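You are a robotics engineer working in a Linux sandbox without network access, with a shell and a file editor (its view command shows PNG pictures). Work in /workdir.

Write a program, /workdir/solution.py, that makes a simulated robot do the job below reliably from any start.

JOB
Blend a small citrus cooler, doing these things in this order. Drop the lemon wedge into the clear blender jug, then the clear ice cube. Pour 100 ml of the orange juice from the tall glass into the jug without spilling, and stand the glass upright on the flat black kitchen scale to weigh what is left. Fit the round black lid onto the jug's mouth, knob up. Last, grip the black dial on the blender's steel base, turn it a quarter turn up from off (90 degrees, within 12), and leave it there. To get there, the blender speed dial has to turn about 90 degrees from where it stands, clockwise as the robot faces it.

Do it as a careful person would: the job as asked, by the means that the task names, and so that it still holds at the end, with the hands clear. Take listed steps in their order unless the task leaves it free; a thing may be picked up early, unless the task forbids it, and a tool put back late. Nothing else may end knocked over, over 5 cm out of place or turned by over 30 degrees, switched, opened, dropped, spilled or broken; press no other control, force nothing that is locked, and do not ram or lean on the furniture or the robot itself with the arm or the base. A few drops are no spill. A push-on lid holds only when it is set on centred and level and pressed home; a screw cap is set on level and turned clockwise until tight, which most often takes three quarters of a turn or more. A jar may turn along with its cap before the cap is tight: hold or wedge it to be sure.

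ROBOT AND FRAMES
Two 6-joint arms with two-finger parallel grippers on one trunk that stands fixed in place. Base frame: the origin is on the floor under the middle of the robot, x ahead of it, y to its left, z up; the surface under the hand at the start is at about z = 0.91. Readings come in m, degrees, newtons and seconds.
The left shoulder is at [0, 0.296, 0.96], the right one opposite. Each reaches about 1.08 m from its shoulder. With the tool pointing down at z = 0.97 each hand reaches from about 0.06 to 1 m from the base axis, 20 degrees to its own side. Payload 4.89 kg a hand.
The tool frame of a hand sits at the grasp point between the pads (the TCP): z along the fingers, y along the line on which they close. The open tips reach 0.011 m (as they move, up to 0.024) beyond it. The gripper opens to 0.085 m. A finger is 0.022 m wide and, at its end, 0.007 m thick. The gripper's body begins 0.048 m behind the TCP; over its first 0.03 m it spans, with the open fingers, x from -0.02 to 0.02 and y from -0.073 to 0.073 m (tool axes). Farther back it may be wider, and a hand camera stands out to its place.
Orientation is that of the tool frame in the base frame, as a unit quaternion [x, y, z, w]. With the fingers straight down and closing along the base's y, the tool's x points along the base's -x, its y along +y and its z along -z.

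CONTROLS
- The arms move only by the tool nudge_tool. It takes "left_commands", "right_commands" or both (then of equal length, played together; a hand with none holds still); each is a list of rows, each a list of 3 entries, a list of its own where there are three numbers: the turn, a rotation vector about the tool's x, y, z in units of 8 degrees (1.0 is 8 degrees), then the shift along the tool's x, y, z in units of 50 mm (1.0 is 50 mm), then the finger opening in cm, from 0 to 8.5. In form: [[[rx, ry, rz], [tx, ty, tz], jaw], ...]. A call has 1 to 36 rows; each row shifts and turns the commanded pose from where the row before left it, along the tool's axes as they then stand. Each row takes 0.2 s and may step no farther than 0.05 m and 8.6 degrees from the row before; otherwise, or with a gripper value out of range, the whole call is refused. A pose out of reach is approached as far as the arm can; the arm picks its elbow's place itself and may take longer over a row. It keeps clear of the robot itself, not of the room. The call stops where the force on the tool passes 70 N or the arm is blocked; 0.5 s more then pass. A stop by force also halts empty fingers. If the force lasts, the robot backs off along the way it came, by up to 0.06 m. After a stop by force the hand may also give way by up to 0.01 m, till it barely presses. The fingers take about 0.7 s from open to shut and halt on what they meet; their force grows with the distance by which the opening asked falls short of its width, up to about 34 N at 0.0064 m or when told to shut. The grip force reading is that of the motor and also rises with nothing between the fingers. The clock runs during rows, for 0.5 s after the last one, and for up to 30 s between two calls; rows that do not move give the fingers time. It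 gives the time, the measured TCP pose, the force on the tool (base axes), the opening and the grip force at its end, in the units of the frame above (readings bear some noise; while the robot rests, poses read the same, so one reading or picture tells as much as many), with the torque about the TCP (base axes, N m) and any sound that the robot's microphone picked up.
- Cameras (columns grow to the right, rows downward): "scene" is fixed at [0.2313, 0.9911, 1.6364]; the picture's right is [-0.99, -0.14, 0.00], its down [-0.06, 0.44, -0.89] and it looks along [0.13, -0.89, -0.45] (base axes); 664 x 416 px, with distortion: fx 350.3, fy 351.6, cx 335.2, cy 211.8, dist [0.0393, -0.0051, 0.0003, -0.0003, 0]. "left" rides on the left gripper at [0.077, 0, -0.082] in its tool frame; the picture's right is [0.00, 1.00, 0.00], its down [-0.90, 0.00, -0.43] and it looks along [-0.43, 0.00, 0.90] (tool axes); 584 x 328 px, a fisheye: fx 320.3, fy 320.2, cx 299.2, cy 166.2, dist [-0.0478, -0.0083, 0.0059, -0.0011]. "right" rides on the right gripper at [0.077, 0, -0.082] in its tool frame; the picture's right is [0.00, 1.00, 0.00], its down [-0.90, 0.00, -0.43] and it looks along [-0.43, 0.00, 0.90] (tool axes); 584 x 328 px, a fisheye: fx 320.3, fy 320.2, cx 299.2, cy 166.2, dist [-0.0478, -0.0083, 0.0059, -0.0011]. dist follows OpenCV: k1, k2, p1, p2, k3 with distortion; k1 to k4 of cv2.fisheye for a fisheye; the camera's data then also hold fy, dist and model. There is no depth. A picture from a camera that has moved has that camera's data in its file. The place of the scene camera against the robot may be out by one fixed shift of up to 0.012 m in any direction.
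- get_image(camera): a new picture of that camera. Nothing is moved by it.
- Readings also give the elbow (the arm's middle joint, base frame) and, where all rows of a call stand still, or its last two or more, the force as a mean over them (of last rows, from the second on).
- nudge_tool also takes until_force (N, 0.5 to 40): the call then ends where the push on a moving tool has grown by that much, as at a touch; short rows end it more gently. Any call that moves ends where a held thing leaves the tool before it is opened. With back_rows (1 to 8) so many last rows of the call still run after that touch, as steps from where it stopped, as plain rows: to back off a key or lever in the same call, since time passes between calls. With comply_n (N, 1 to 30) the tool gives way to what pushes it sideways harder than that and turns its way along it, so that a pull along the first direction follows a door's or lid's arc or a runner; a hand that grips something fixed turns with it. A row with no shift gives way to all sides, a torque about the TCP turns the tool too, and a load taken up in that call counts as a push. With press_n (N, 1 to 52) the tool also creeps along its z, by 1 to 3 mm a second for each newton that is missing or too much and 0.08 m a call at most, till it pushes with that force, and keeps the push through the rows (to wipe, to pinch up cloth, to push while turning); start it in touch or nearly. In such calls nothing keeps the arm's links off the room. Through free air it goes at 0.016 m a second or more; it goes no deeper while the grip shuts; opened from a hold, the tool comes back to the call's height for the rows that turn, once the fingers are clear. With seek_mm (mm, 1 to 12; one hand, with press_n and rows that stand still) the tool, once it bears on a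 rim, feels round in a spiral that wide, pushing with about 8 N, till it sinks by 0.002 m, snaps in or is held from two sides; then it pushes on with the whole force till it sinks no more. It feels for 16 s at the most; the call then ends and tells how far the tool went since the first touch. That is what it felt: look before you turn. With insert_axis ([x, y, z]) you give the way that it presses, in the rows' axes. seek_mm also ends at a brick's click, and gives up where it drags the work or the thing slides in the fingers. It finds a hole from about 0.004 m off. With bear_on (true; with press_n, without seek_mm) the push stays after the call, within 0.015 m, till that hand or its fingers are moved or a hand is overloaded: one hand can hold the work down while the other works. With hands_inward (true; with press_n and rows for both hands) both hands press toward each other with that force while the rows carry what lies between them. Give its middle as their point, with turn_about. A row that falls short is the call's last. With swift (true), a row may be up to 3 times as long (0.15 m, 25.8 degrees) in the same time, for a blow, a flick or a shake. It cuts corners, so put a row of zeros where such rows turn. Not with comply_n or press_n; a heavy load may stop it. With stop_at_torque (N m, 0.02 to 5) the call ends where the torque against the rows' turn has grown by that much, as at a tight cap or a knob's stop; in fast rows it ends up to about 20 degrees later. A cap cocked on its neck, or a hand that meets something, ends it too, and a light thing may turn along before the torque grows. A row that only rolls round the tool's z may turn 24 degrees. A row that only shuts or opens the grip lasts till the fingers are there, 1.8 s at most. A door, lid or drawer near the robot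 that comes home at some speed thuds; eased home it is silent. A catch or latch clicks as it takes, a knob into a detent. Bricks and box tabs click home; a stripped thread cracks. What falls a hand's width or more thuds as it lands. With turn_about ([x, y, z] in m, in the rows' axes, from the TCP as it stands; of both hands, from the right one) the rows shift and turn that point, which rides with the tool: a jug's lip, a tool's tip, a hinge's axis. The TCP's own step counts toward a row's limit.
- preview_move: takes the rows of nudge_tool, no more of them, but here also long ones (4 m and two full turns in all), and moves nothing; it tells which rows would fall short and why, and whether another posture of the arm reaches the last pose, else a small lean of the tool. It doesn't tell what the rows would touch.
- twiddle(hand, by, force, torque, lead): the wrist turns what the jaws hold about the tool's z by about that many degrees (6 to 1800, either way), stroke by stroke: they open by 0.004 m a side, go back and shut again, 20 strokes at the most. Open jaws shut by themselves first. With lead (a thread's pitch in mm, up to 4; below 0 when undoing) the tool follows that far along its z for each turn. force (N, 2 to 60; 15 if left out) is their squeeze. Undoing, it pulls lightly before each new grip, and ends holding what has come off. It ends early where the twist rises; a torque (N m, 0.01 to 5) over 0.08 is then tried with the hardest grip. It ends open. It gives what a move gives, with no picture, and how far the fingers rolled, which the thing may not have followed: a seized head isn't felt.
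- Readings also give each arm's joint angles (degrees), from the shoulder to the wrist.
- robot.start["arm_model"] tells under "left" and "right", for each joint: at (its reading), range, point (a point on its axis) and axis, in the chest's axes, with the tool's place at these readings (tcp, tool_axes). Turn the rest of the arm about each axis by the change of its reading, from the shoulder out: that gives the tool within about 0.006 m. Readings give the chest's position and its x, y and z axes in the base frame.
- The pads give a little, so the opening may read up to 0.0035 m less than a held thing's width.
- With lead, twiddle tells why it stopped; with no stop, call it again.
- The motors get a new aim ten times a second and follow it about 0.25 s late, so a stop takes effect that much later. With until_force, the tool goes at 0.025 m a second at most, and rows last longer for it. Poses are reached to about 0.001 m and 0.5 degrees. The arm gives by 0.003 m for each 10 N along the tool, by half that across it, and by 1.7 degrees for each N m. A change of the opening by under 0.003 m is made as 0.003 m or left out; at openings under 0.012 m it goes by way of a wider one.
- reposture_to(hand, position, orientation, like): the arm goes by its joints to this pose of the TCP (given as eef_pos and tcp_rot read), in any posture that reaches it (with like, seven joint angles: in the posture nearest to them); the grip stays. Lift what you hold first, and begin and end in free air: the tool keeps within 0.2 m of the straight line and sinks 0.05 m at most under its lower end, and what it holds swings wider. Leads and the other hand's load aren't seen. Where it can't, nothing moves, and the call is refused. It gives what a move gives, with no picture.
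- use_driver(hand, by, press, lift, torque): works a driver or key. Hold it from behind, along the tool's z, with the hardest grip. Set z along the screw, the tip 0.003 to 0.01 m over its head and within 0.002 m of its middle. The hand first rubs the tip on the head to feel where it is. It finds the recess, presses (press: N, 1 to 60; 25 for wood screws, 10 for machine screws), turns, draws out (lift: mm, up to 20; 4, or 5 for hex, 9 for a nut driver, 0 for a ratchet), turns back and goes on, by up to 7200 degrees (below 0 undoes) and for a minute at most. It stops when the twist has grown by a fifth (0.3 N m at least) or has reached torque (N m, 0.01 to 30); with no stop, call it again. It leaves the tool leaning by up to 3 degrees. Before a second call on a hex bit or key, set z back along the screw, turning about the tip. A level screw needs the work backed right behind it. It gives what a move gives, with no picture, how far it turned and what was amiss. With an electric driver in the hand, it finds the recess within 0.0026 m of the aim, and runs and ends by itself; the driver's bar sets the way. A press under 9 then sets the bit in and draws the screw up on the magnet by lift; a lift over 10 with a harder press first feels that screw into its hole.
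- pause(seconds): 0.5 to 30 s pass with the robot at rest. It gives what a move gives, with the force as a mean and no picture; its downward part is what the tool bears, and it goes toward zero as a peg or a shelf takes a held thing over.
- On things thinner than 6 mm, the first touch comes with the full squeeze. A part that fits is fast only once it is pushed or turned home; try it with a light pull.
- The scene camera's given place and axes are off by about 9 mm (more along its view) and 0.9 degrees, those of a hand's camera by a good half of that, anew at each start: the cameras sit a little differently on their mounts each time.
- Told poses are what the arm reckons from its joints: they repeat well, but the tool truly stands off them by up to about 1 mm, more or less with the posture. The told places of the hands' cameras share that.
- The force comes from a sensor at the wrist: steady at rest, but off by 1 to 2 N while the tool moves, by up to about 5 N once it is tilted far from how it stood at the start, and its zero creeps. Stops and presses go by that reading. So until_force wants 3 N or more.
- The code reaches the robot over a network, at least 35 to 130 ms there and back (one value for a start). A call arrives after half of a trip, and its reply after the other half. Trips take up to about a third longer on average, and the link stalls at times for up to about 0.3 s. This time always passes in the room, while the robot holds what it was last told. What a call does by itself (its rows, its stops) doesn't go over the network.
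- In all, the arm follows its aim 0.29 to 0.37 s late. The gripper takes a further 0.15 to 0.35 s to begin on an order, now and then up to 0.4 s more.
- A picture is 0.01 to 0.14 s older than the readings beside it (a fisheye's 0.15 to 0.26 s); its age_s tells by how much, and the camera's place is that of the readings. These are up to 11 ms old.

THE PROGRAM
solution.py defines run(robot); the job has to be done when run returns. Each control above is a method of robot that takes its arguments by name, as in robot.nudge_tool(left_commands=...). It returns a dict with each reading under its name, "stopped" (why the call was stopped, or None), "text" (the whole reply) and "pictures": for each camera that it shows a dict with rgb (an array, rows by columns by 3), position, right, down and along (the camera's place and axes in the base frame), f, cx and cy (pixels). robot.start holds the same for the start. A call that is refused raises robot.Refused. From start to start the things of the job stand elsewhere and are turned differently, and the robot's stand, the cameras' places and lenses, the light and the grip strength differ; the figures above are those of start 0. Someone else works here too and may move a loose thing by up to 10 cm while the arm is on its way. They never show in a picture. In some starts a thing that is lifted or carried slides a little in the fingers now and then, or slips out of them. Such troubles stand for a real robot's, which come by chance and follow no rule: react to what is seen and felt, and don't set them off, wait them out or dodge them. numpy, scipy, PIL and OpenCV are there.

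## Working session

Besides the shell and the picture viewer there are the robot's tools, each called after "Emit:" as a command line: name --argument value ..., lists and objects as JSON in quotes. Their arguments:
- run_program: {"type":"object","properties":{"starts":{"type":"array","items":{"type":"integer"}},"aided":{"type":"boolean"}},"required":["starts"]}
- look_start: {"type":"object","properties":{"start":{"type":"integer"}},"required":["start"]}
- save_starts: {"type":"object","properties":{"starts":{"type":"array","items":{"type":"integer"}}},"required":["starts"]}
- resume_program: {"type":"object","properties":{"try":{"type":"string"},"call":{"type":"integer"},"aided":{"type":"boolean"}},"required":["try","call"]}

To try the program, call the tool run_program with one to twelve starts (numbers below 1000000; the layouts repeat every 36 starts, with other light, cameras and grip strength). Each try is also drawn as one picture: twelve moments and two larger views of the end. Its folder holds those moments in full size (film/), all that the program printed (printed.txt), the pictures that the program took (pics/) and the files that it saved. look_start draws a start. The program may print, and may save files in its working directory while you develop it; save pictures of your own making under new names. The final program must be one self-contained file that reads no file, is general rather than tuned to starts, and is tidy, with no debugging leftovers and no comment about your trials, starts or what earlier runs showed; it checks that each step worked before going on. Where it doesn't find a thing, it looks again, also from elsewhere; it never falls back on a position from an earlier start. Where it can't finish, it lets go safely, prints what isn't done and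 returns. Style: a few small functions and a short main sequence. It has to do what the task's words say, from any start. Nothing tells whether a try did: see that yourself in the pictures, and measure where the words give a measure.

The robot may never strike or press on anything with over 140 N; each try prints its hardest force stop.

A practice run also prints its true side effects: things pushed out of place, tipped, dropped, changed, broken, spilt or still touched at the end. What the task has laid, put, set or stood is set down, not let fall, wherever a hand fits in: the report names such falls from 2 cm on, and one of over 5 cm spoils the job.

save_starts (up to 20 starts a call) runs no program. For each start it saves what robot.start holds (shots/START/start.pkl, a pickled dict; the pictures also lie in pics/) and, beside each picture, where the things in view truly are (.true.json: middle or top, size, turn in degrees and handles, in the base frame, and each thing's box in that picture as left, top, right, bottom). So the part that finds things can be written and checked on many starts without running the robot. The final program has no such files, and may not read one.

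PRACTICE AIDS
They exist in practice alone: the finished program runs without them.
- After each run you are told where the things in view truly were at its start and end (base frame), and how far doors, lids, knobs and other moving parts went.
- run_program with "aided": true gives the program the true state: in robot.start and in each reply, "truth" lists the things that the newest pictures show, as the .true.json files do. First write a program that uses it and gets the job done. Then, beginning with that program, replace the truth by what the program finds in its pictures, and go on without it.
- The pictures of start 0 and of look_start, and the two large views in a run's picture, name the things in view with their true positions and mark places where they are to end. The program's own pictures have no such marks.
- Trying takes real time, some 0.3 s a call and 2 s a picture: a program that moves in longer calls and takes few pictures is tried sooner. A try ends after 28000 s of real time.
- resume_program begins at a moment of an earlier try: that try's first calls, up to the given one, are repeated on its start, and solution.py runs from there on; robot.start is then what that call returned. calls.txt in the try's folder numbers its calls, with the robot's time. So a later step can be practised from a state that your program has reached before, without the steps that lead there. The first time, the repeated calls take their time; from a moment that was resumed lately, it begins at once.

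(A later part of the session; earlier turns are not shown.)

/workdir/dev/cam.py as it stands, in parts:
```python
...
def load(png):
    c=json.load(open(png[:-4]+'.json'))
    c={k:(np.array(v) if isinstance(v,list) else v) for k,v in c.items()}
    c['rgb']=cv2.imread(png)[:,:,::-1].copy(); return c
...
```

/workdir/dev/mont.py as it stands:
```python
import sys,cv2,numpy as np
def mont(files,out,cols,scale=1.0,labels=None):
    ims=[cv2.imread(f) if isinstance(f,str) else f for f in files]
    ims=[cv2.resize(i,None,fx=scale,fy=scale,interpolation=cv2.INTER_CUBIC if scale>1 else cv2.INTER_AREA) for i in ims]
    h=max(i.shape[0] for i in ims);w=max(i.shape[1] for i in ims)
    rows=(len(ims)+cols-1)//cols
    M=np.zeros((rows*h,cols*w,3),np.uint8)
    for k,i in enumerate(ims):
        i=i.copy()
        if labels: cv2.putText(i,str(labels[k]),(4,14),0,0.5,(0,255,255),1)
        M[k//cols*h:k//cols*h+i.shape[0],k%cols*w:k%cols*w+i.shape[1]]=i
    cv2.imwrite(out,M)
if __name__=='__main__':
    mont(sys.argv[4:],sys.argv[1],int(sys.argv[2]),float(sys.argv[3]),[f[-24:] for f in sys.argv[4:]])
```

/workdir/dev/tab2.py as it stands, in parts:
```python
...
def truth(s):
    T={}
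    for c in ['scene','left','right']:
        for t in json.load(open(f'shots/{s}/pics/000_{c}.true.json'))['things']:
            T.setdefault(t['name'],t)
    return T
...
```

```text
truly, at the end (base frame, m): lemon wedge middle [0.623, 0.001, 1.095]; blender jug middle [0.6, -0.005, 1.163], turned -90.0 degrees; ice cube middle [0.625, 0.043, 1.099], turned -47.0 degrees; tall glass middle [0.409, -0.191, 0.985], turned 105.0 degrees; kitchen scale pan top [0.596, -0.3, 0.928], turned -90.0 degrees; blender lid middle [0.6, 0.02, 1.272], turned 83.0 degrees; blender speed dial middle [0.507, 0.02, 0.995], turned to 0.0 degrees (shut 0.0, open 120.0); blender middle [0.6, 0.02, 0.985], turned -90.0 degrees; kitchen scale middle [0.578, -0.3, 0.919], turned -90.0 degrees; kettle switch middle [0.621, 0.383, 0.948], turned to 0.0 degrees (shut 0.0, open 14.0); blender cord middle [0.83, -0.08, 0.949]
truly, parts that move: blender speed dial turns from 0 (shut) to 120 (open) degrees: 0 at the start, 0 to 0 on the way, 0 at the end; kettle switch turns from 0 (shut) to 14 (open) degrees: 0 at the start, 0 to 0 on the way, 0 at the end; kettle lid turns from 0 (shut) to 82 (open) degrees: -0 at the start, -0 to -0 on the way, -0 at the end; blender drive turns from 0 (shut) to 180 (open) degrees: 0 at the start, 0 to 0 on the way, 0 at the end; top sink unit drawer slides from 0 (shut) to 475 (open) mm: 0 at the start, 0 to 0 on the way, 0 at the end; kitchen scale tare button slides from 0 (shut) to 2 (open) mm: -0 at the start, -0 to -0 on the way, -0 at the end; bottle cooler door turns from 0 (shut) to 112 (open) degrees: 0 at the start, 0 to 0 on the way, 0 at the end; second sink unit drawer slides from 0 (shut) to 475 (open) mm: 0 at the start, 0 to 0 on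 the way, 0 at the end
search 0.27 -10 50 0.33
search 0.16 -40 50 0.33
search 0.04 -15 50 0.33
search -0.06 0 50 0.33
search -0.18 -15 50 0.33
   view (-30, 58, 0.2) 0.66
   view (-75, 58, 0.2) 0.81
lemon wedge right clear 0.015 0.044 [ 0.398 -0.108  0.938] [ 0.37 -0.17 -0.91] [-0.83  0.39 -0.41] 23.9
   hit False gap 0.0198 [ 0.3983 -0.1089  0.9384] [0.2, -0.5, 1.7]
   lifted 0.0195
   over the jug 0.0195
   > 42.4 ['heard: thud']
   after [0.622, 0.002, 1.095] 47.8
   view (-15, 58, 0.2) 0.65
   view (-60, 58, 0.2) 0.76
ice cube left clear 0.029 0.056 [0.435 0.264 0.935] [ 0. -0. -1.] [-0.05  1.   -0.  ] 53.6
   hit False gap 0.025 [0.4349 0.2638 0.9358] [-0.4, 0.5, 0.7]
   lifted 0.025
   over the jug 0.025
   > 71.1 ['heard: thud']
   after [0.625, 0.043, 1.099] 77.0
glass 0 [-1.    -1.     0.069  0.063 -1.    -1.    -1.    -1.    -1.   ]
   view (-30, 45, 0.21) 0.75
lid -30 [0.002 0.009 0.027 0.035 0.031 0.032 0.038 0.046 0.057]
   view (-30, 58, 0.22) 0.69
   gap 0.0509
   > 114.5 ['stopped in row 1 (left hand): the force on the tool changed by as much as was asked; the commanded pose now li']
   touch True [-0.0002  0.0002  0.0011]
   lid {'name': 'blender lid', 'centre': [0.6, 0.02, 1.272], 'size': [0.148, 0.144, 0.039], 'yaw': 83.0, 'tilt': 0, 'foot_top_z': [1.253, 1.292], 'handles': [[0.6, 0.02, 1.286]]}
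end 124.9

start 362: the program ran to its end; ended at 129 s after 91 calls; force stops 0; side effects: none; picture: runs/009_start362/film.png
truly, at the start (base frame, m): lemon wedge middle [0.388, -0.198, 0.918]; blender jug middle [0.6, 0.045, 1.163], turned -90.0 degrees; ice cube middle [0.401, 0.355, 0.922], turned 43.0 degrees; tall glass middle [0.46, -0.081, 0.985], turned 84.0 degrees; kitchen scale pan top [0.596, -0.25, 0.928], turned -90.0 degrees; blender lid middle [0.418, 0.139, 0.929], turned 1.0 degrees; blender speed dial middle [0.507, 0.07, 0.995], turned to 0.0 degrees (shut 0.0, open 120.0)
truly, at the end (base frame, m): lemon wedge middle [0.627, 0.057, 1.1]; blender jug middle [0.6, 0.045, 1.163], turned -90.0 degrees; ice cube middle [0.568, 0.062, 1.098], turned 13.0 degrees; tall glass middle [0.46, -0.081, 0.985], turned 84.0 degrees; kitchen scale pan top [0.596, -0.25, 0.928], turned -90.0 degrees; blender lid middle [0.6, 0.071, 1.272], turned -5.0 degrees; blender speed dial middle [0.507, 0.07, 0.995], turned to 0.0 degrees (shut 0.0, open 120.0); blender middle [0.6, 0.07, 0.985], turned -90.0 degrees; kitchen scale middle [0.578, -0.25, 0.919], turned -90.0 degrees; kitchen scale tare button middle [0.492, -0.305, 0.929], slid to -0.0 (shut 0.0, open 0.002); kettle switch middle [0.622, 0.432, 0.948], turned to 0.0 degrees (shut 0.0, open 14.0); blender cord middle [0.83, -0.03, 0.949]
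truly, parts that move: blender speed dial turns from 0 (shut) to 120 (open) degrees: 0 at the start, 0 to 0 on the way, 0 at the end; kettle switch turns from 0 (shut) to 14 (open) degrees: 0 at the start, 0 to 0 on the way, 0 at the end; kettle lid turns from 0 (shut) to 82 (open) degrees: -0 at the start, -0 to -0 on the way, -0 at the end; top sink unit drawer slides from 0 (shut) to 475 (open) mm: 0 at the start, 0 to 0 on the way, 0 at the end; kitchen scale tare button slides from 0 (shut) to 2 (open) mm: -0 at the start, -0 to -0 on the way, -0 at the end; second sink unit drawer slides from 0 (shut) to 475 (open) mm: 0 at the start, 0 to 0 on the way, 0 at the end
search 0.27 -10 50 0.33
search 0.16 -40 50 0.33
search 0.04 -15 50 0.33
search -0.06 0 50 0.33
search -0.18 -15 50 0.33
   view (-15, 58, 0.2) 0.65
   view (-60, 58, 0.2) 0.76
lemon wedge right clear 0.031 0.056 [ 0.388 -0.198  0.935] [ 0.  0. -1.] [-0.92 -0.38 -0.  ] 24.0
   hit False gap 0.0198 [ 0.3879 -0.1979  0.9353] [0.0, 0.0, 0.5]
   lifted 0.0198
   over the jug 0.0198
   > 42.1 ['heard: thud']
   after [0.627, 0.056, 1.101] 47.8
   view (-15, 58, 0.2) 0.65
   view (-60, 58, 0.2) 0.76
ice cube left clear 0.099 0.056 [0.401 0.355 0.935] [ 0.  0. -1.] [-0.73 -0.68 -0.  ] 53.6
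   hit False gap 0.025 [0.4008 0.3553 0.9353] [-0.2, -0.5, 0.5]
   lifted 0.025
   over the jug 0.025
   > 74.1 ['heard: thud']
   after [0.568, 0.062, 1.098] 80.1
glass 0 [-1.    -1.     0.051  0.05   0.048  0.042  0.038  0.03   0.001]
   view (-15, 45, 0.21) 0.75
lid -15 [0.046 0.059 0.069 0.079 0.083 0.073 0.062 0.049 0.037]
   view (-15, 58, 0.22) 0.69
   gap 0.0506
   > 117.7 ['stopped in row 1 (left hand): the force on the tool changed by as much as was asked; the commanded pose now li']
   touch True [-0.0011  0.0006  0.001 ]
   lid {'name': 'blender lid', 'centre': [0.6, 0.071, 1.272], 'size': [0.148, 0.144, 0.039], 'yaw': -5.0, 'tilt': 0, 'foot_top_z': [1.253, 1.292], 'handles': [[0.6, 0.071, 1.286]]}
end 128.6

start 391: the program ran to its end; ended at 126 s after 91 calls; force stops 0; side effects: none; picture: runs/009_start391/film.png
truly, at the start (base frame, m): lemon wedge middle [0.419, -0.288, 0.918]; blender jug middle [0.65, 0.045, 1.163], turned -90.0 degrees; ice cube middle [0.423, -0.057, 0.922], turned -40.0 degrees; tall glass middle [0.499, -0.065, 0.985], turned -33.0 degrees; kitchen scale pan top [0.646, -0.25, 0.928], turned -90.0 degrees; blender lid middle [0.551, 0.386, 0.929], turned 6.0 degrees; blender speed dial middle [0.557, 0.07, 0.995], turned to 0.0 degrees (shut 0.0, open 120.0)
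truly, at the end (base frame, m): lemon wedge middle [0.673, 0.088, 1.101]; blender jug middle [0.65, 0.045, 1.163], turned -90.0 degrees; ice cube middle [0.642, 0.036, 1.099], turned -13.0 degrees; tall glass middle [0.499, -0.065, 0.985], turned -33.0 degrees; kitchen scale pan top [0.646, -0.25, 0.928], turned -90.0 degrees; blender lid middle [0.65, 0.07, 1.272], turned 2.0 degrees; blender speed dial middle [0.557, 0.07, 0.995], turned to 0.0 degrees (shut 0.0, open 120.0); blender middle [0.65, 0.07, 0.985], turned -90.0 degrees; kitchen scale middle [0.628, -0.25, 0.919], turned -90.0 degrees; kitchen scale tare button middle [0.542, -0.305, 0.929], slid to -0.0 (shut 0.0, open 0.002); kettle switch middle [0.672, 0.432, 0.948], turned to 0.0 degrees (shut 0.0, open 14.0); blender cord middle [0.88, -0.03, 0.949]
truly, parts that move: blender speed dial turns from 0 (shut) to 120 (open) degrees: 0 at the start, 0 to 0 on the way, 0 at the end; kettle switch turns from 0 (shut) to 14 (open) degrees: 0 at the start, 0 to 0 on the way, 0 at the end; kettle lid turns from 0 (shut) to 82 (open) degrees: -0 at the start, -0 to -0 on the way, -0 at the end; top sink unit drawer slides from 0 (shut) to 475 (open) mm: 0 at the start, 0 to 0 on the way, 0 at the end; kitchen scale tare button slides from 0 (shut) to 2 (open) mm: -0 at the start, -0 to -0 on the way, -0 at the end; bottle cooler door turns from 0 (shut) to 112 (open) degrees: 0 at the start, 0 to 0 on the way, 0 at the end; second sink unit drawer slides from 0 (shut) to 475 (open) mm: 0 at the start, 0 to 0 on the way, 0 at the end; blender drive turns from 0 (shut) to 180 (open) degrees: 0 at the start, 0 to 0 on the way, 0 at the end
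search 0.27 -10 50 0.33
search 0.16 -40 50 0.33
search 0.04 -15 50 0.33
search -0.06 0 50 0.33
search -0.18 -15 50 0.33
   view (-15, 58, 0.2) 0.65
   view (-60, 58, 0.2) 0.76
lemon wedge right clear 0.043 0.056 [ 0.419 -0.288  0.935] [-0. -0. -1.] [-0.07  1.   -0.  ] 23.7
   hit False gap 0.0192 [ 0.4188 -0.2884  0.9359] [0.5, -0.5, 1.5]
   lifted 0.0187
   over the jug 0.0187
   > 41.7 ['heard: thud']
   after [0.67, 0.093, 1.101] 47.1
   view (-15, 58, 0.2) 0.65
   view (-60, 58, 0.2) 0.76
ice cube left clear 0.025 0.056 [ 0.421 -0.056  0.937] [ 0.18 -0.1  -0.98] [-0.86  0.46 -0.21] 53.7
   hit False gap 0.0247 [ 0.4205 -0.056   0.9373] [0.9, 0.2, -0.1]
   lifted 0.0247
   over the jug 0.0247
   > 70.4 ['heard: thud']
   after [0.642, 0.036, 1.099] 76.2
glass 0 [-1.    -1.     0.065  0.063  0.061  0.053  0.048  0.04   0.014]
   view (-15, 45, 0.21) 0.74
lid -15 [0.029 0.023 0.028 0.044 0.065 0.073 0.073 0.076 0.083]
   view (-15, 58, 0.22) 0.69
   gap 0.0511
   > 115.1 ['stopped in row 1 (left hand): the force on the tool changed by as much as was asked; the commanded pose now li']
   touch True [-0.0006 -0.0003  0.0012]
   lid {'name': 'blender lid', 'centre': [0.65, 0.07, 1.272], 'size': [0.148, 0.144, 0.039], 'yaw': 2.0, 'tilt': 0, 'foot_top_z': [1.253, 1.292], 'handles': [[0.65, 0.07, 1.286]]}
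end 125.8

start 367: the program ran to its end; ended at 128 s after 91 calls; force stops 0; side effects: none; picture: runs/009_start367/film.png
truly, at the start (base frame, m): lemon wedge middle [0.385, -0.018, 0.918]; blender jug middle [0.6, 0.045, 1.163], turned -90.0 degrees; ice cube middle [0.481, -0.025, 0.922], turned 149.0 degrees; tall glass middle [0.403, -0.145, 0.985], turned 6.0 degrees; kitchen scale pan top [0.596, -0.25, 0.928], turned -90.0 degrees; blender lid middle [0.5, 0.287, 0.929], turned 67.0 degrees; blender speed dial middle [0.507, 0.07, 0.995], turned to 0.0 degrees (shut 0.0, open 120.0)
truly, at the end (base frame, m): lemon wedge middle [0.576, 0.05, 1.099]; blender jug middle [0.6, 0.045, 1.163], turned -90.0 degrees; ice cube middle [0.593, 0.104, 1.099], turned 99.0 degrees; tall glass middle [0.403, -0.145, 0.985], turned 6.0 degrees; kitchen scale pan top [0.596, -0.25, 0.928], turned -90.0 degrees; blender lid middle [0.599, 0.07, 1.272], turned 61.0 degrees; blender speed dial middle [0.507, 0.07, 0.995], turned to 0.0 degrees (shut 0.0, open 120.0); blender middle [0.6, 0.07, 0.985], turned -90.0 degrees; kitchen scale middle [0.578, -0.25, 0.919], turned -90.0 degrees; kettle switch middle [0.622, 0.432, 0.948], turned to 0.0 degrees (shut 0.0, open 14.0); blender cord middle [0.83, -0.03, 0.949]
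truly, parts that move: blender speed dial turns from 0 (shut) to 120 (open) degrees: 0 at the start, 0 to 0 on the way, 0 at the end; kettle switch turns from 0 (shut) to 14 (open) degrees: 0 at the start, 0 to 0 on the way, 0 at the end; kettle lid turns from 0 (shut) to 82 (open) degrees: -0 at the start, -0 to -0 on the way, -0 at the end; top sink unit drawer slides from 0 (shut) to 475 (open) mm: 0 at the start, 0 to 0 on the way, 0 at the end; kitchen scale tare button slides from 0 (shut) to 2 (open) mm: -0 at the start, -0 to -0 on the way, -0 at the end; bottle cooler door turns from 0 (shut) to 112 (open) degrees: 0 at the start, 0 to 0 on the way, 0 at the end
search 0.27 -10 50 0.33
search 0.16 -40 50 0.33
search 0.04 -15 50 0.33
search -0.06 0 50 0.33
search -0.18 -15 50 0.33
   view (-15, 58, 0.2) 0.65
   view (-60, 58, 0.2) 0.76
lemon wedge left clear 0.03 0.056 [ 0.385 -0.018  0.935] [ 0. -0. -1.] [-0.99  0.17 -0.  ] 24.3
   hit False gap 0.0185 [ 0.3849 -0.018   0.9355] [-0.1, 0.6, 0.8]
   lifted 0.018
   over the jug 0.018
   > 43.4 ['heard: thud']
   after [0.58, 0.049, 1.1] 49.0
   view (-15, 58, 0.2) 0.65
   view (30, 58, 0.2) 0.8
ice cube left clear 0.022 0.056 [ 0.474 -0.023  0.94 ] [ 0.59 -0.15 -0.8 ] [-0.69  0.42 -0.59] 55.6
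   hit False gap 0.0247 [ 0.4744 -0.0228  0.939 ] [0.5, 1.3, 0.0]
   lifted 0.0247
   over the jug 0.0247
   > 75.3 ['heard: thud']
   after [0.593, 0.104, 1.099] 81.1
glass 0 [-1.    -1.     0.074  0.067  0.061 -1.    -1.    -1.    -1.   ]
   view (-15, 45, 0.21) 0.75
lid -15 [0.092 0.107 0.103 0.103 0.106 0.105 0.093 0.083 0.078]
   view (-15, 58, 0.22) 0.69
   gap 0.0511
   > 117.9 ['stopped in row 1 (left hand): the force on the tool changed by as much as was asked; the commanded pose now li']
   touch True [-0.0004  0.0004  0.0014]
   lid {'name': 'blender lid', 'centre': [0.599, 0.07, 1.272], 'size': [0.148, 0.144, 0.039], 'yaw': 61.0, 'tilt': 0, 'foot_top_z': [1.253, 1.292], 'handles': [[0.599, 0.07, 1.286]]}
end 128.2

start 390: the program ran to its end; ended at 121 s after 91 calls; force stops 0; side effects: none; picture: runs/009_start390/film.png
truly, at the start (base frame, m): lemon wedge middle [0.402, -0.203, 0.918]; blender jug middle [0.6, 0.045, 1.163], turned -90.0 degrees; ice cube middle [0.381, -0.085, 0.922], turned 149.0 degrees; tall glass middle [0.466, 0.0, 0.985], turned -178.0 degrees; kitchen scale pan top [0.596, -0.25, 0.928], turned -90.0 degrees; blender lid middle [0.509, 0.262, 0.929], turned -18.0 degrees; blender speed dial middle [0.507, 0.07, 0.995], turned to 0.0 degrees (shut 0.0, open 120.0)
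truly, at the end (base frame, m): lemon wedge middle [0.585, 0.097, 1.095]; blender jug middle [0.6, 0.045, 1.163], turned -90.0 degrees; ice cube middle [0.63, 0.087, 1.099], turned 42.0 degrees; tall glass middle [0.466, 0.0, 0.985], turned -178.0 degrees; kitchen scale pan top [0.596, -0.25, 0.928], turned -90.0 degrees; blender lid middle [0.599, 0.07, 1.272], turned -27.0 degrees; blender speed dial middle [0.507, 0.07, 0.995], turned to 0.0 degrees (shut 0.0, open 120.0); blender middle [0.6, 0.07, 0.985], turned -90.0 degrees; kitchen scale middle [0.578, -0.25, 0.919], turned -90.0 degrees; kitchen scale tare button middle [0.492, -0.305, 0.929], slid to -0.0 (shut 0.0, open 0.002); kettle switch middle [0.622, 0.432, 0.948], turned to 0.0 degrees (shut 0.0, open 14.0); blender cord middle [0.83, -0.03, 0.949]
truly, parts that move: blender speed dial turns from 0 (shut) to 120 (open) degrees: 0 at the start, 0 to 0 on the way, 0 at the end; kettle switch turns from 0 (shut) to 14 (open) degrees: 0 at the start, 0 to 0 on the way, 0 at the end; kettle lid turns from 0 (shut) to 82 (open) degrees: -0 at the start, -0 to -0 on the way, -0 at the end; top sink unit drawer slides from 0 (shut) to 475 (open) mm: 0 at the start, 0 to 0 on the way, 0 at the end; kitchen scale tare button slides from 0 (shut) to 2 (open) mm: -0 at the start, -0 to -0 on the way, -0 at the end; bottle cooler door turns from 0 (shut) to 112 (open) degrees: 0 at the start, 0 to 0 on the way, 0 at the end; blender drive turns from 0 (shut) to 180 (open) degrees: 0 at the start, 0 to 0 on the way, 0 at the end
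search 0.27 -10 50 0.33
search 0.16 -40 50 0.33
search 0.04 -15 50 0.33
search -0.06 0 50 0.33
search -0.18 -15 50 0.33
   view (-15, 58, 0.2) 0.65
   view (-60, 58, 0.2) 0.76
lemon wedge right clear 0.024 0.056 [ 0.402 -0.203  0.935] [-0.  0. -1.] [-0.01 -1.   -0.  ] 22.1
   hit False gap 0.0209 [ 0.4017 -0.2031  0.9361] [0.0, 0.4, 1.3]
   lifted 0.0209
   over the jug 0.0205
   > 42.1 ['heard: thud']
   after [0.585, 0.097, 1.095] 47.4
   view (-15, 58, 0.2) 0.65
   view (30, 58, 0.2) 0.8
ice cube right clear 0.044 0.056 [ 0.381 -0.085  0.935] [ 0.  0. -1.] [-0.52 -0.86 -0.  ] 53.0
   hit False gap 0.0247 [ 0.3808 -0.0853  0.9349] [0.5, 0.6, 0.5]
   lifted 0.0247
   over the jug 0.0247
   > 69.2 ['heard: thud']
   after [0.63, 0.086, 1.099] 74.5
glass 20 [-1.    -1.    -1.     0.016  0.023  0.031  0.039  0.047  0.034]
   view (-15, 45, 0.21) 0.75
lid -15 [0.094 0.107 0.111 0.1   0.09  0.08  0.067 0.058 0.052]
   view (-15, 58, 0.22) 0.69
   gap 0.0521
   > 110.5 ['stopped in row 1 (left hand): the force on the tool changed by as much as was asked; the commanded pose now li']
   touch True [-0.0008  0.      0.0018]
   lid {'name': 'blender lid', 'centre': [0.599, 0.07, 1.272], 'size': [0.148, 0.144, 0.039], 'yaw': -27.0, 'tilt': 0, 'foot_top_z': [1.253, 1.292], 'handles': [[0.599, 0.07, 1.286]]}
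end 121.3

start 378: the program ran to its end; ended at 131 s after 91 calls; force stops 0; side effects: none; picture: runs/009_start378/film.png
truly, at the start (base frame, m): lemon wedge middle [0.461, -0.088, 0.918]; blender jug middle [0.6, -0.005, 1.163], turned -90.0 degrees; ice cube middle [0.376, 0.1, 0.922], turned -49.0 degrees; tall glass middle [0.54, -0.15, 0.985], turned -90.0 degrees; kitchen scale pan top [0.596, -0.3, 0.928], turned -90.0 degrees; blender lid middle [0.458, 0.264, 0.929], turned 38.0 degrees; blender speed dial middle [0.507, 0.02, 0.995], turned to 0.0 degrees (shut 0.0, open 120.0)
truly, at the end (base frame, m): lemon wedge middle [0.626, 0.003, 1.095]; blender jug middle [0.6, -0.005, 1.163], turned -90.0 degrees; ice cube middle [0.567, 0.027, 1.098], turned 79.0 degrees; tall glass middle [0.54, -0.15, 0.985], turned -90.0 degrees; kitchen scale pan top [0.596, -0.3, 0.928], turned -90.0 degrees; blender lid middle [0.6, 0.021, 1.272], turned 43.0 degrees; blender speed dial middle [0.507, 0.02, 0.995], turned to 0.0 degrees (shut 0.0, open 120.0); blender middle [0.6, 0.02, 0.985], turned -90.0 degrees; kitchen scale middle [0.578, -0.3, 0.919], turned -90.0 degrees; kitchen scale tare button middle [0.492, -0.355, 0.929], slid to -0.0 (shut 0.0, open 0.002); kettle switch middle [0.622, 0.382, 0.948], turned to 0.0 degrees (shut 0.0, open 14.0); blender cord middle [0.83, -0.08, 0.949]
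truly, parts that move: blender speed dial turns from 0 (shut) to 120 (open) degrees: 0 at the start, 0 to 0 on the way, 0 at the end; kettle switch turns from 0 (shut) to 14 (open) degrees: 0 at the start, 0 to 0 on the way, 0 at the end; kettle lid turns from 0 (shut) to 82 (open) degrees: -0 at the start, -0 to -0 on the way, -0 at the end; top sink unit drawer slides from 0 (shut) to 475 (open) mm: 0 at the start, 0 to 0 on the way, 0 at the end; kitchen scale tare button slides from 0 (shut) to 2 (open) mm: -0 at the start, -0 to -0 on the way, -0 at the end; second sink unit drawer slides from 0 (shut) to 475 (open) mm: 0 at the start, 0 to 0 on the way, 0 at the end; blender drive turns from 0 (shut) to 180 (open) degrees: -0 at the start, -0 to -0 on the way, -0 at the end
search 0.27 -10 50 0.33
search 0.16 -40 50 0.33
search 0.04 -15 50 0.33
search -0.06 0 50 0.33
search -0.18 -15 50 0.33
   view (-15, 58, 0.2) 0.65
   view (30, 58, 0.2) 0.8
lemon wedge right clear 0.021 0.056 [ 0.46  -0.085  0.94 ] [ 0.08 -0.26 -0.96] [-0.39 -0.9   0.21] 25.0
   hit False gap 0.0195 [ 0.4599 -0.0855  0.9407] [0.2, 0.1, 2.0]
   lifted 0.0195
   over the jug 0.0192
   > 42.6 ['heard: thud']
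   after [0.619, 0.005, 1.1] 48.2
   view (-15, 58, 0.2) 0.65
   view (-60, 58, 0.2) 0.76
ice cube left clear 0.061 0.056 [0.376 0.1   0.935] [ 0. -0. -1.] [-0.66  0.75 -0.  ] 54.6
   hit False gap 0.025 [0.3762 0.0994 0.9351] [0.0, -0.3, 0.1]
   lifted 0.025
   over the jug 0.025
   > 73.6 ['heard: thud']
   after [0.567, 0.027, 1.098] 79.8
glass 0 [-1.     0.026  0.033  0.03   0.028  0.024  0.015 -0.009 -1.   ]
   view (-30, 45, 0.21) 0.75
lid -30 [0.081 0.086 0.1   0.118 0.126 0.136 0.139 0.13  0.123]
   view (-30, 58, 0.22) 0.69
   gap 0.0515
   > 120.4 ['stopped in row 1 (left hand): the force on the tool changed by as much as was asked; the commanded pose now li']
   touch True [-0.0004  0.0005  0.0006]
   lid {'name': 'blender lid', 'centre': [0.6, 0.021, 1.272], 'size': [0.148, 0.144, 0.039], 'yaw': 43.0, 'tilt': 0, 'foot_top_z': [1.253, 1.292], 'handles': [[0.6, 0.021, 1.286]]}
end 131.2
```

```bash
cd /workdir; python3 - <<'EOF'
import pickle,glob
for f in sorted(glob.glob('runs/009*/log.pkl')):
    L=pickle.load(open(f,'rb')); print(f[9:17],[(e['hand'],e['p'],e['q']) for e in L[:2] if e['p'][2]<1.47 or abs(e['q'][1])<0.99])
EOF
python3 dev/mont.py dev/v.png 2 1 runs/009_start373/film/00*.png runs/009_start373/film/11*.png runs/009_start373/pics/000_right.png runs/009_start373/pics/000_left.png
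```

```text
start361 []
start362 []
start367 []
start368 [('right', [0.3731, -0.2018, 1.2296], [0.001, 1.0, 0.001, 0.0])]
start369 [('right', [0.5126, -0.282, 1.2293], [0.0, 1.0, 0.0, 0.0])]
start371 [('right', [0.3834, -0.2817, 1.2296], [0.0, 1.0, 0.0, 0.0])]
start373 [('right', [0.6345, -0.1357, 1.0679], [0.001, 1.0, 0.0, 0.0])]
start376 []
start378 []
start384 [('right', [0.5127, -0.2821, 1.2289], [0.0, 1.0, 0.0, 0.0])]
start390 []
start391 []
```

View /workdir/dev/v.png

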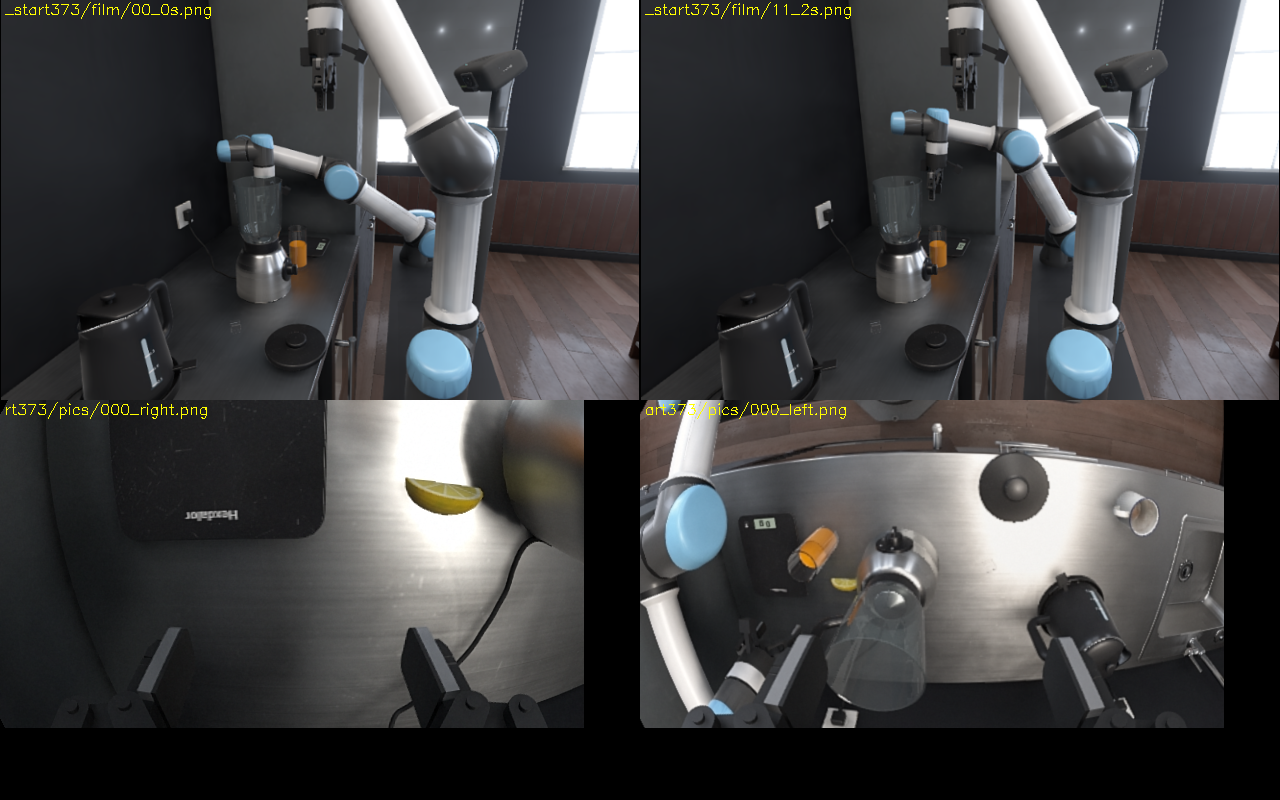

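Emit:
save_starts --starts '[373,49,85,121,157,193,229,265,45,81,117,47,83,55,91,40,56,57,62,44]'

```text
shots/373: start.pkl, pics/000_scene.true.json, pics/000_right.true.json, pics/000_left.true.json
shots/49: start.pkl, pics/000_scene.true.json, pics/000_right.true.json, pics/000_left.true.json
shots/85: start.pkl, pics/000_scene.true.json, pics/000_right.true.json, pics/000_left.true.json
shots/121: start.pkl, pics/000_scene.true.json, pics/000_right.true.json, pics/000_left.true.json
shots/157: start.pkl, pics/000_scene.true.json, pics/000_right.true.json, pics/000_left.true.json
shots/193: start.pkl, pics/000_scene.true.json, pics/000_right.true.json, pics/000_left.true.json
shots/229: start.pkl, pics/000_scene.true.json, pics/000_right.true.json, pics/000_left.true.json
shots/265: start.pkl, pics/000_scene.true.json, pics/000_right.true.json, pics/000_left.true.json
shots/45: start.pkl, pics/000_scene.true.json, pics/000_right.true.json, pics/000_left.true.json
shots/81: start.pkl, pics/000_scene.true.json, pics/000_right.true.json, pics/000_left.true.json
shots/117: start.pkl, pics/000_scene.true.json, pics/000_right.true.json, pics/000_left.true.json
shots/47: start.pkl, pics/000_scene.true.json, pics/000_right.true.json, pics/000_left.true.json
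shots/83: start.pkl, pics/000_scene.true.json, pics/000_right.true.json, pics/000_left.true.json
shots/55: start.pkl, pics/000_scene.true.json, pics/000_right.true.json, pics/000_left.true.json
shots/91: start.pkl, pics/000_scene.true.json, pics/000_right.true.json, pics/000_left.true.json
shots/40: start.pkl, pics/000_scene.true.json, pics/000_right.true.json, pics/000_left.true.json
shots/56: start.pkl, pics/000_scene.true.json, pics/000_right.true.json, pics/000_left.true.json
shots/57: start.pkl, pics/000_scene.true.json, pics/000_right.true.json, pics/000_left.true.json
shots/62: start.pkl, pics/000_scene.true.json, pics/000_right.true.json, pics/000_left.true.json
shots/44: start.pkl, pics/000_scene.true.json, pics/000_right.true.json, pics/000_left.true.json
```

```bash
cd /workdir; cat > dev/poses.py <<'EOF'
import pickle,os,sys,numpy as np
sys.path.insert(0,'dev'); from tab2 import truth
for s in sorted(map(int,os.listdir('shots')),key=lambda s:(s%36,s)):
    st=pickle.load(open(f'shots/{s}/start.pkl','rb')); T=truth(s)
    for h in('left','right'):
        p=st[h+'_eef_pos']; q=st[h+'_tcp_rot']
        if s>35 and (p[2]<1.47 or abs(q[1])<0.99 or p[0]>0.38): print(s,s%36,h,np.round(p,2),np.round(q,2),np.round(st[h+'_joint angles']).astype(int),np.round(st['chest position'],3))
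EOF
python3 dev/poses.py
```

```text
44 8 right [ 0.37 -0.2   1.23] [ 0.  1.  0. -0.] [ 14 -16   0  91  75  90  14] [-0.    0.    0.96]
47 11 right [ 0.38 -0.28  1.23] [0. 1. 0. 0.] [  1 -21   0  94  73  90   1] [0.   0.   0.96]
83 11 right [ 0.38 -0.28  1.23] [0. 1. 0. 0.] [  1 -21   0  94  73  90   1] [-0.    0.    0.96]
49 13 right [ 0.38 -0.28  1.48] [0.   0.97 0.   0.25] [  1 -21   0  65  73  90   1] [-0.    0.    0.96]
85 13 right [ 0.38 -0.28  1.48] [-0.    0.97  0.    0.25] [  1 -21   0  65  73  90   1] [-0.    0.    0.96]
121 13 right [ 0.63 -0.14  1.07] [0. 1. 0. 0.] [  14   56    0   18  254  -90 -166] [-0.   -0.    0.96]
157 13 right [ 0.38 -0.28  1.48] [0.   0.97 0.   0.25] [  1 -21   0  64  73  91   1] [-0.    0.    0.96]
193 13 right [ 0.38 -0.28  1.48] [0.   0.97 0.   0.25] [  1 -21   0  64  72  90   1] [0.   0.   0.96]
229 13 right [ 0.64 -0.13  0.96] [-0.  1.  0.  0.] [  14   52    0   40  272  -90 -166] [ 0.   -0.    0.96]
265 13 right [ 0.38 -0.28  1.48] [0.   0.97 0.   0.25] [  1 -21   0  64  72  90   1] [-0.   -0.    0.96]
373 13 right [ 0.63 -0.14  1.07] [0. 1. 0. 0.] [  14   56    0   18  254  -90 -166] [-0.   -0.    0.96]
55 19 right [ 0.38 -0.28  1.23] [0. 1. 0. 0.] [  1 -21   0  94  73  90   1] [ 0.   -0.    0.96]
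56 20 right [ 0.38 -0.28  1.23] [0. 1. 0. 0.] [  1 -21   0  94  73  90   1] [ 0.   -0.    0.96]
57 21 right [ 0.38 -0.28  1.23] [0. 1. 0. 0.] [  1 -21   0  94  73  90   1] [ 0.   -0.    0.96]
```

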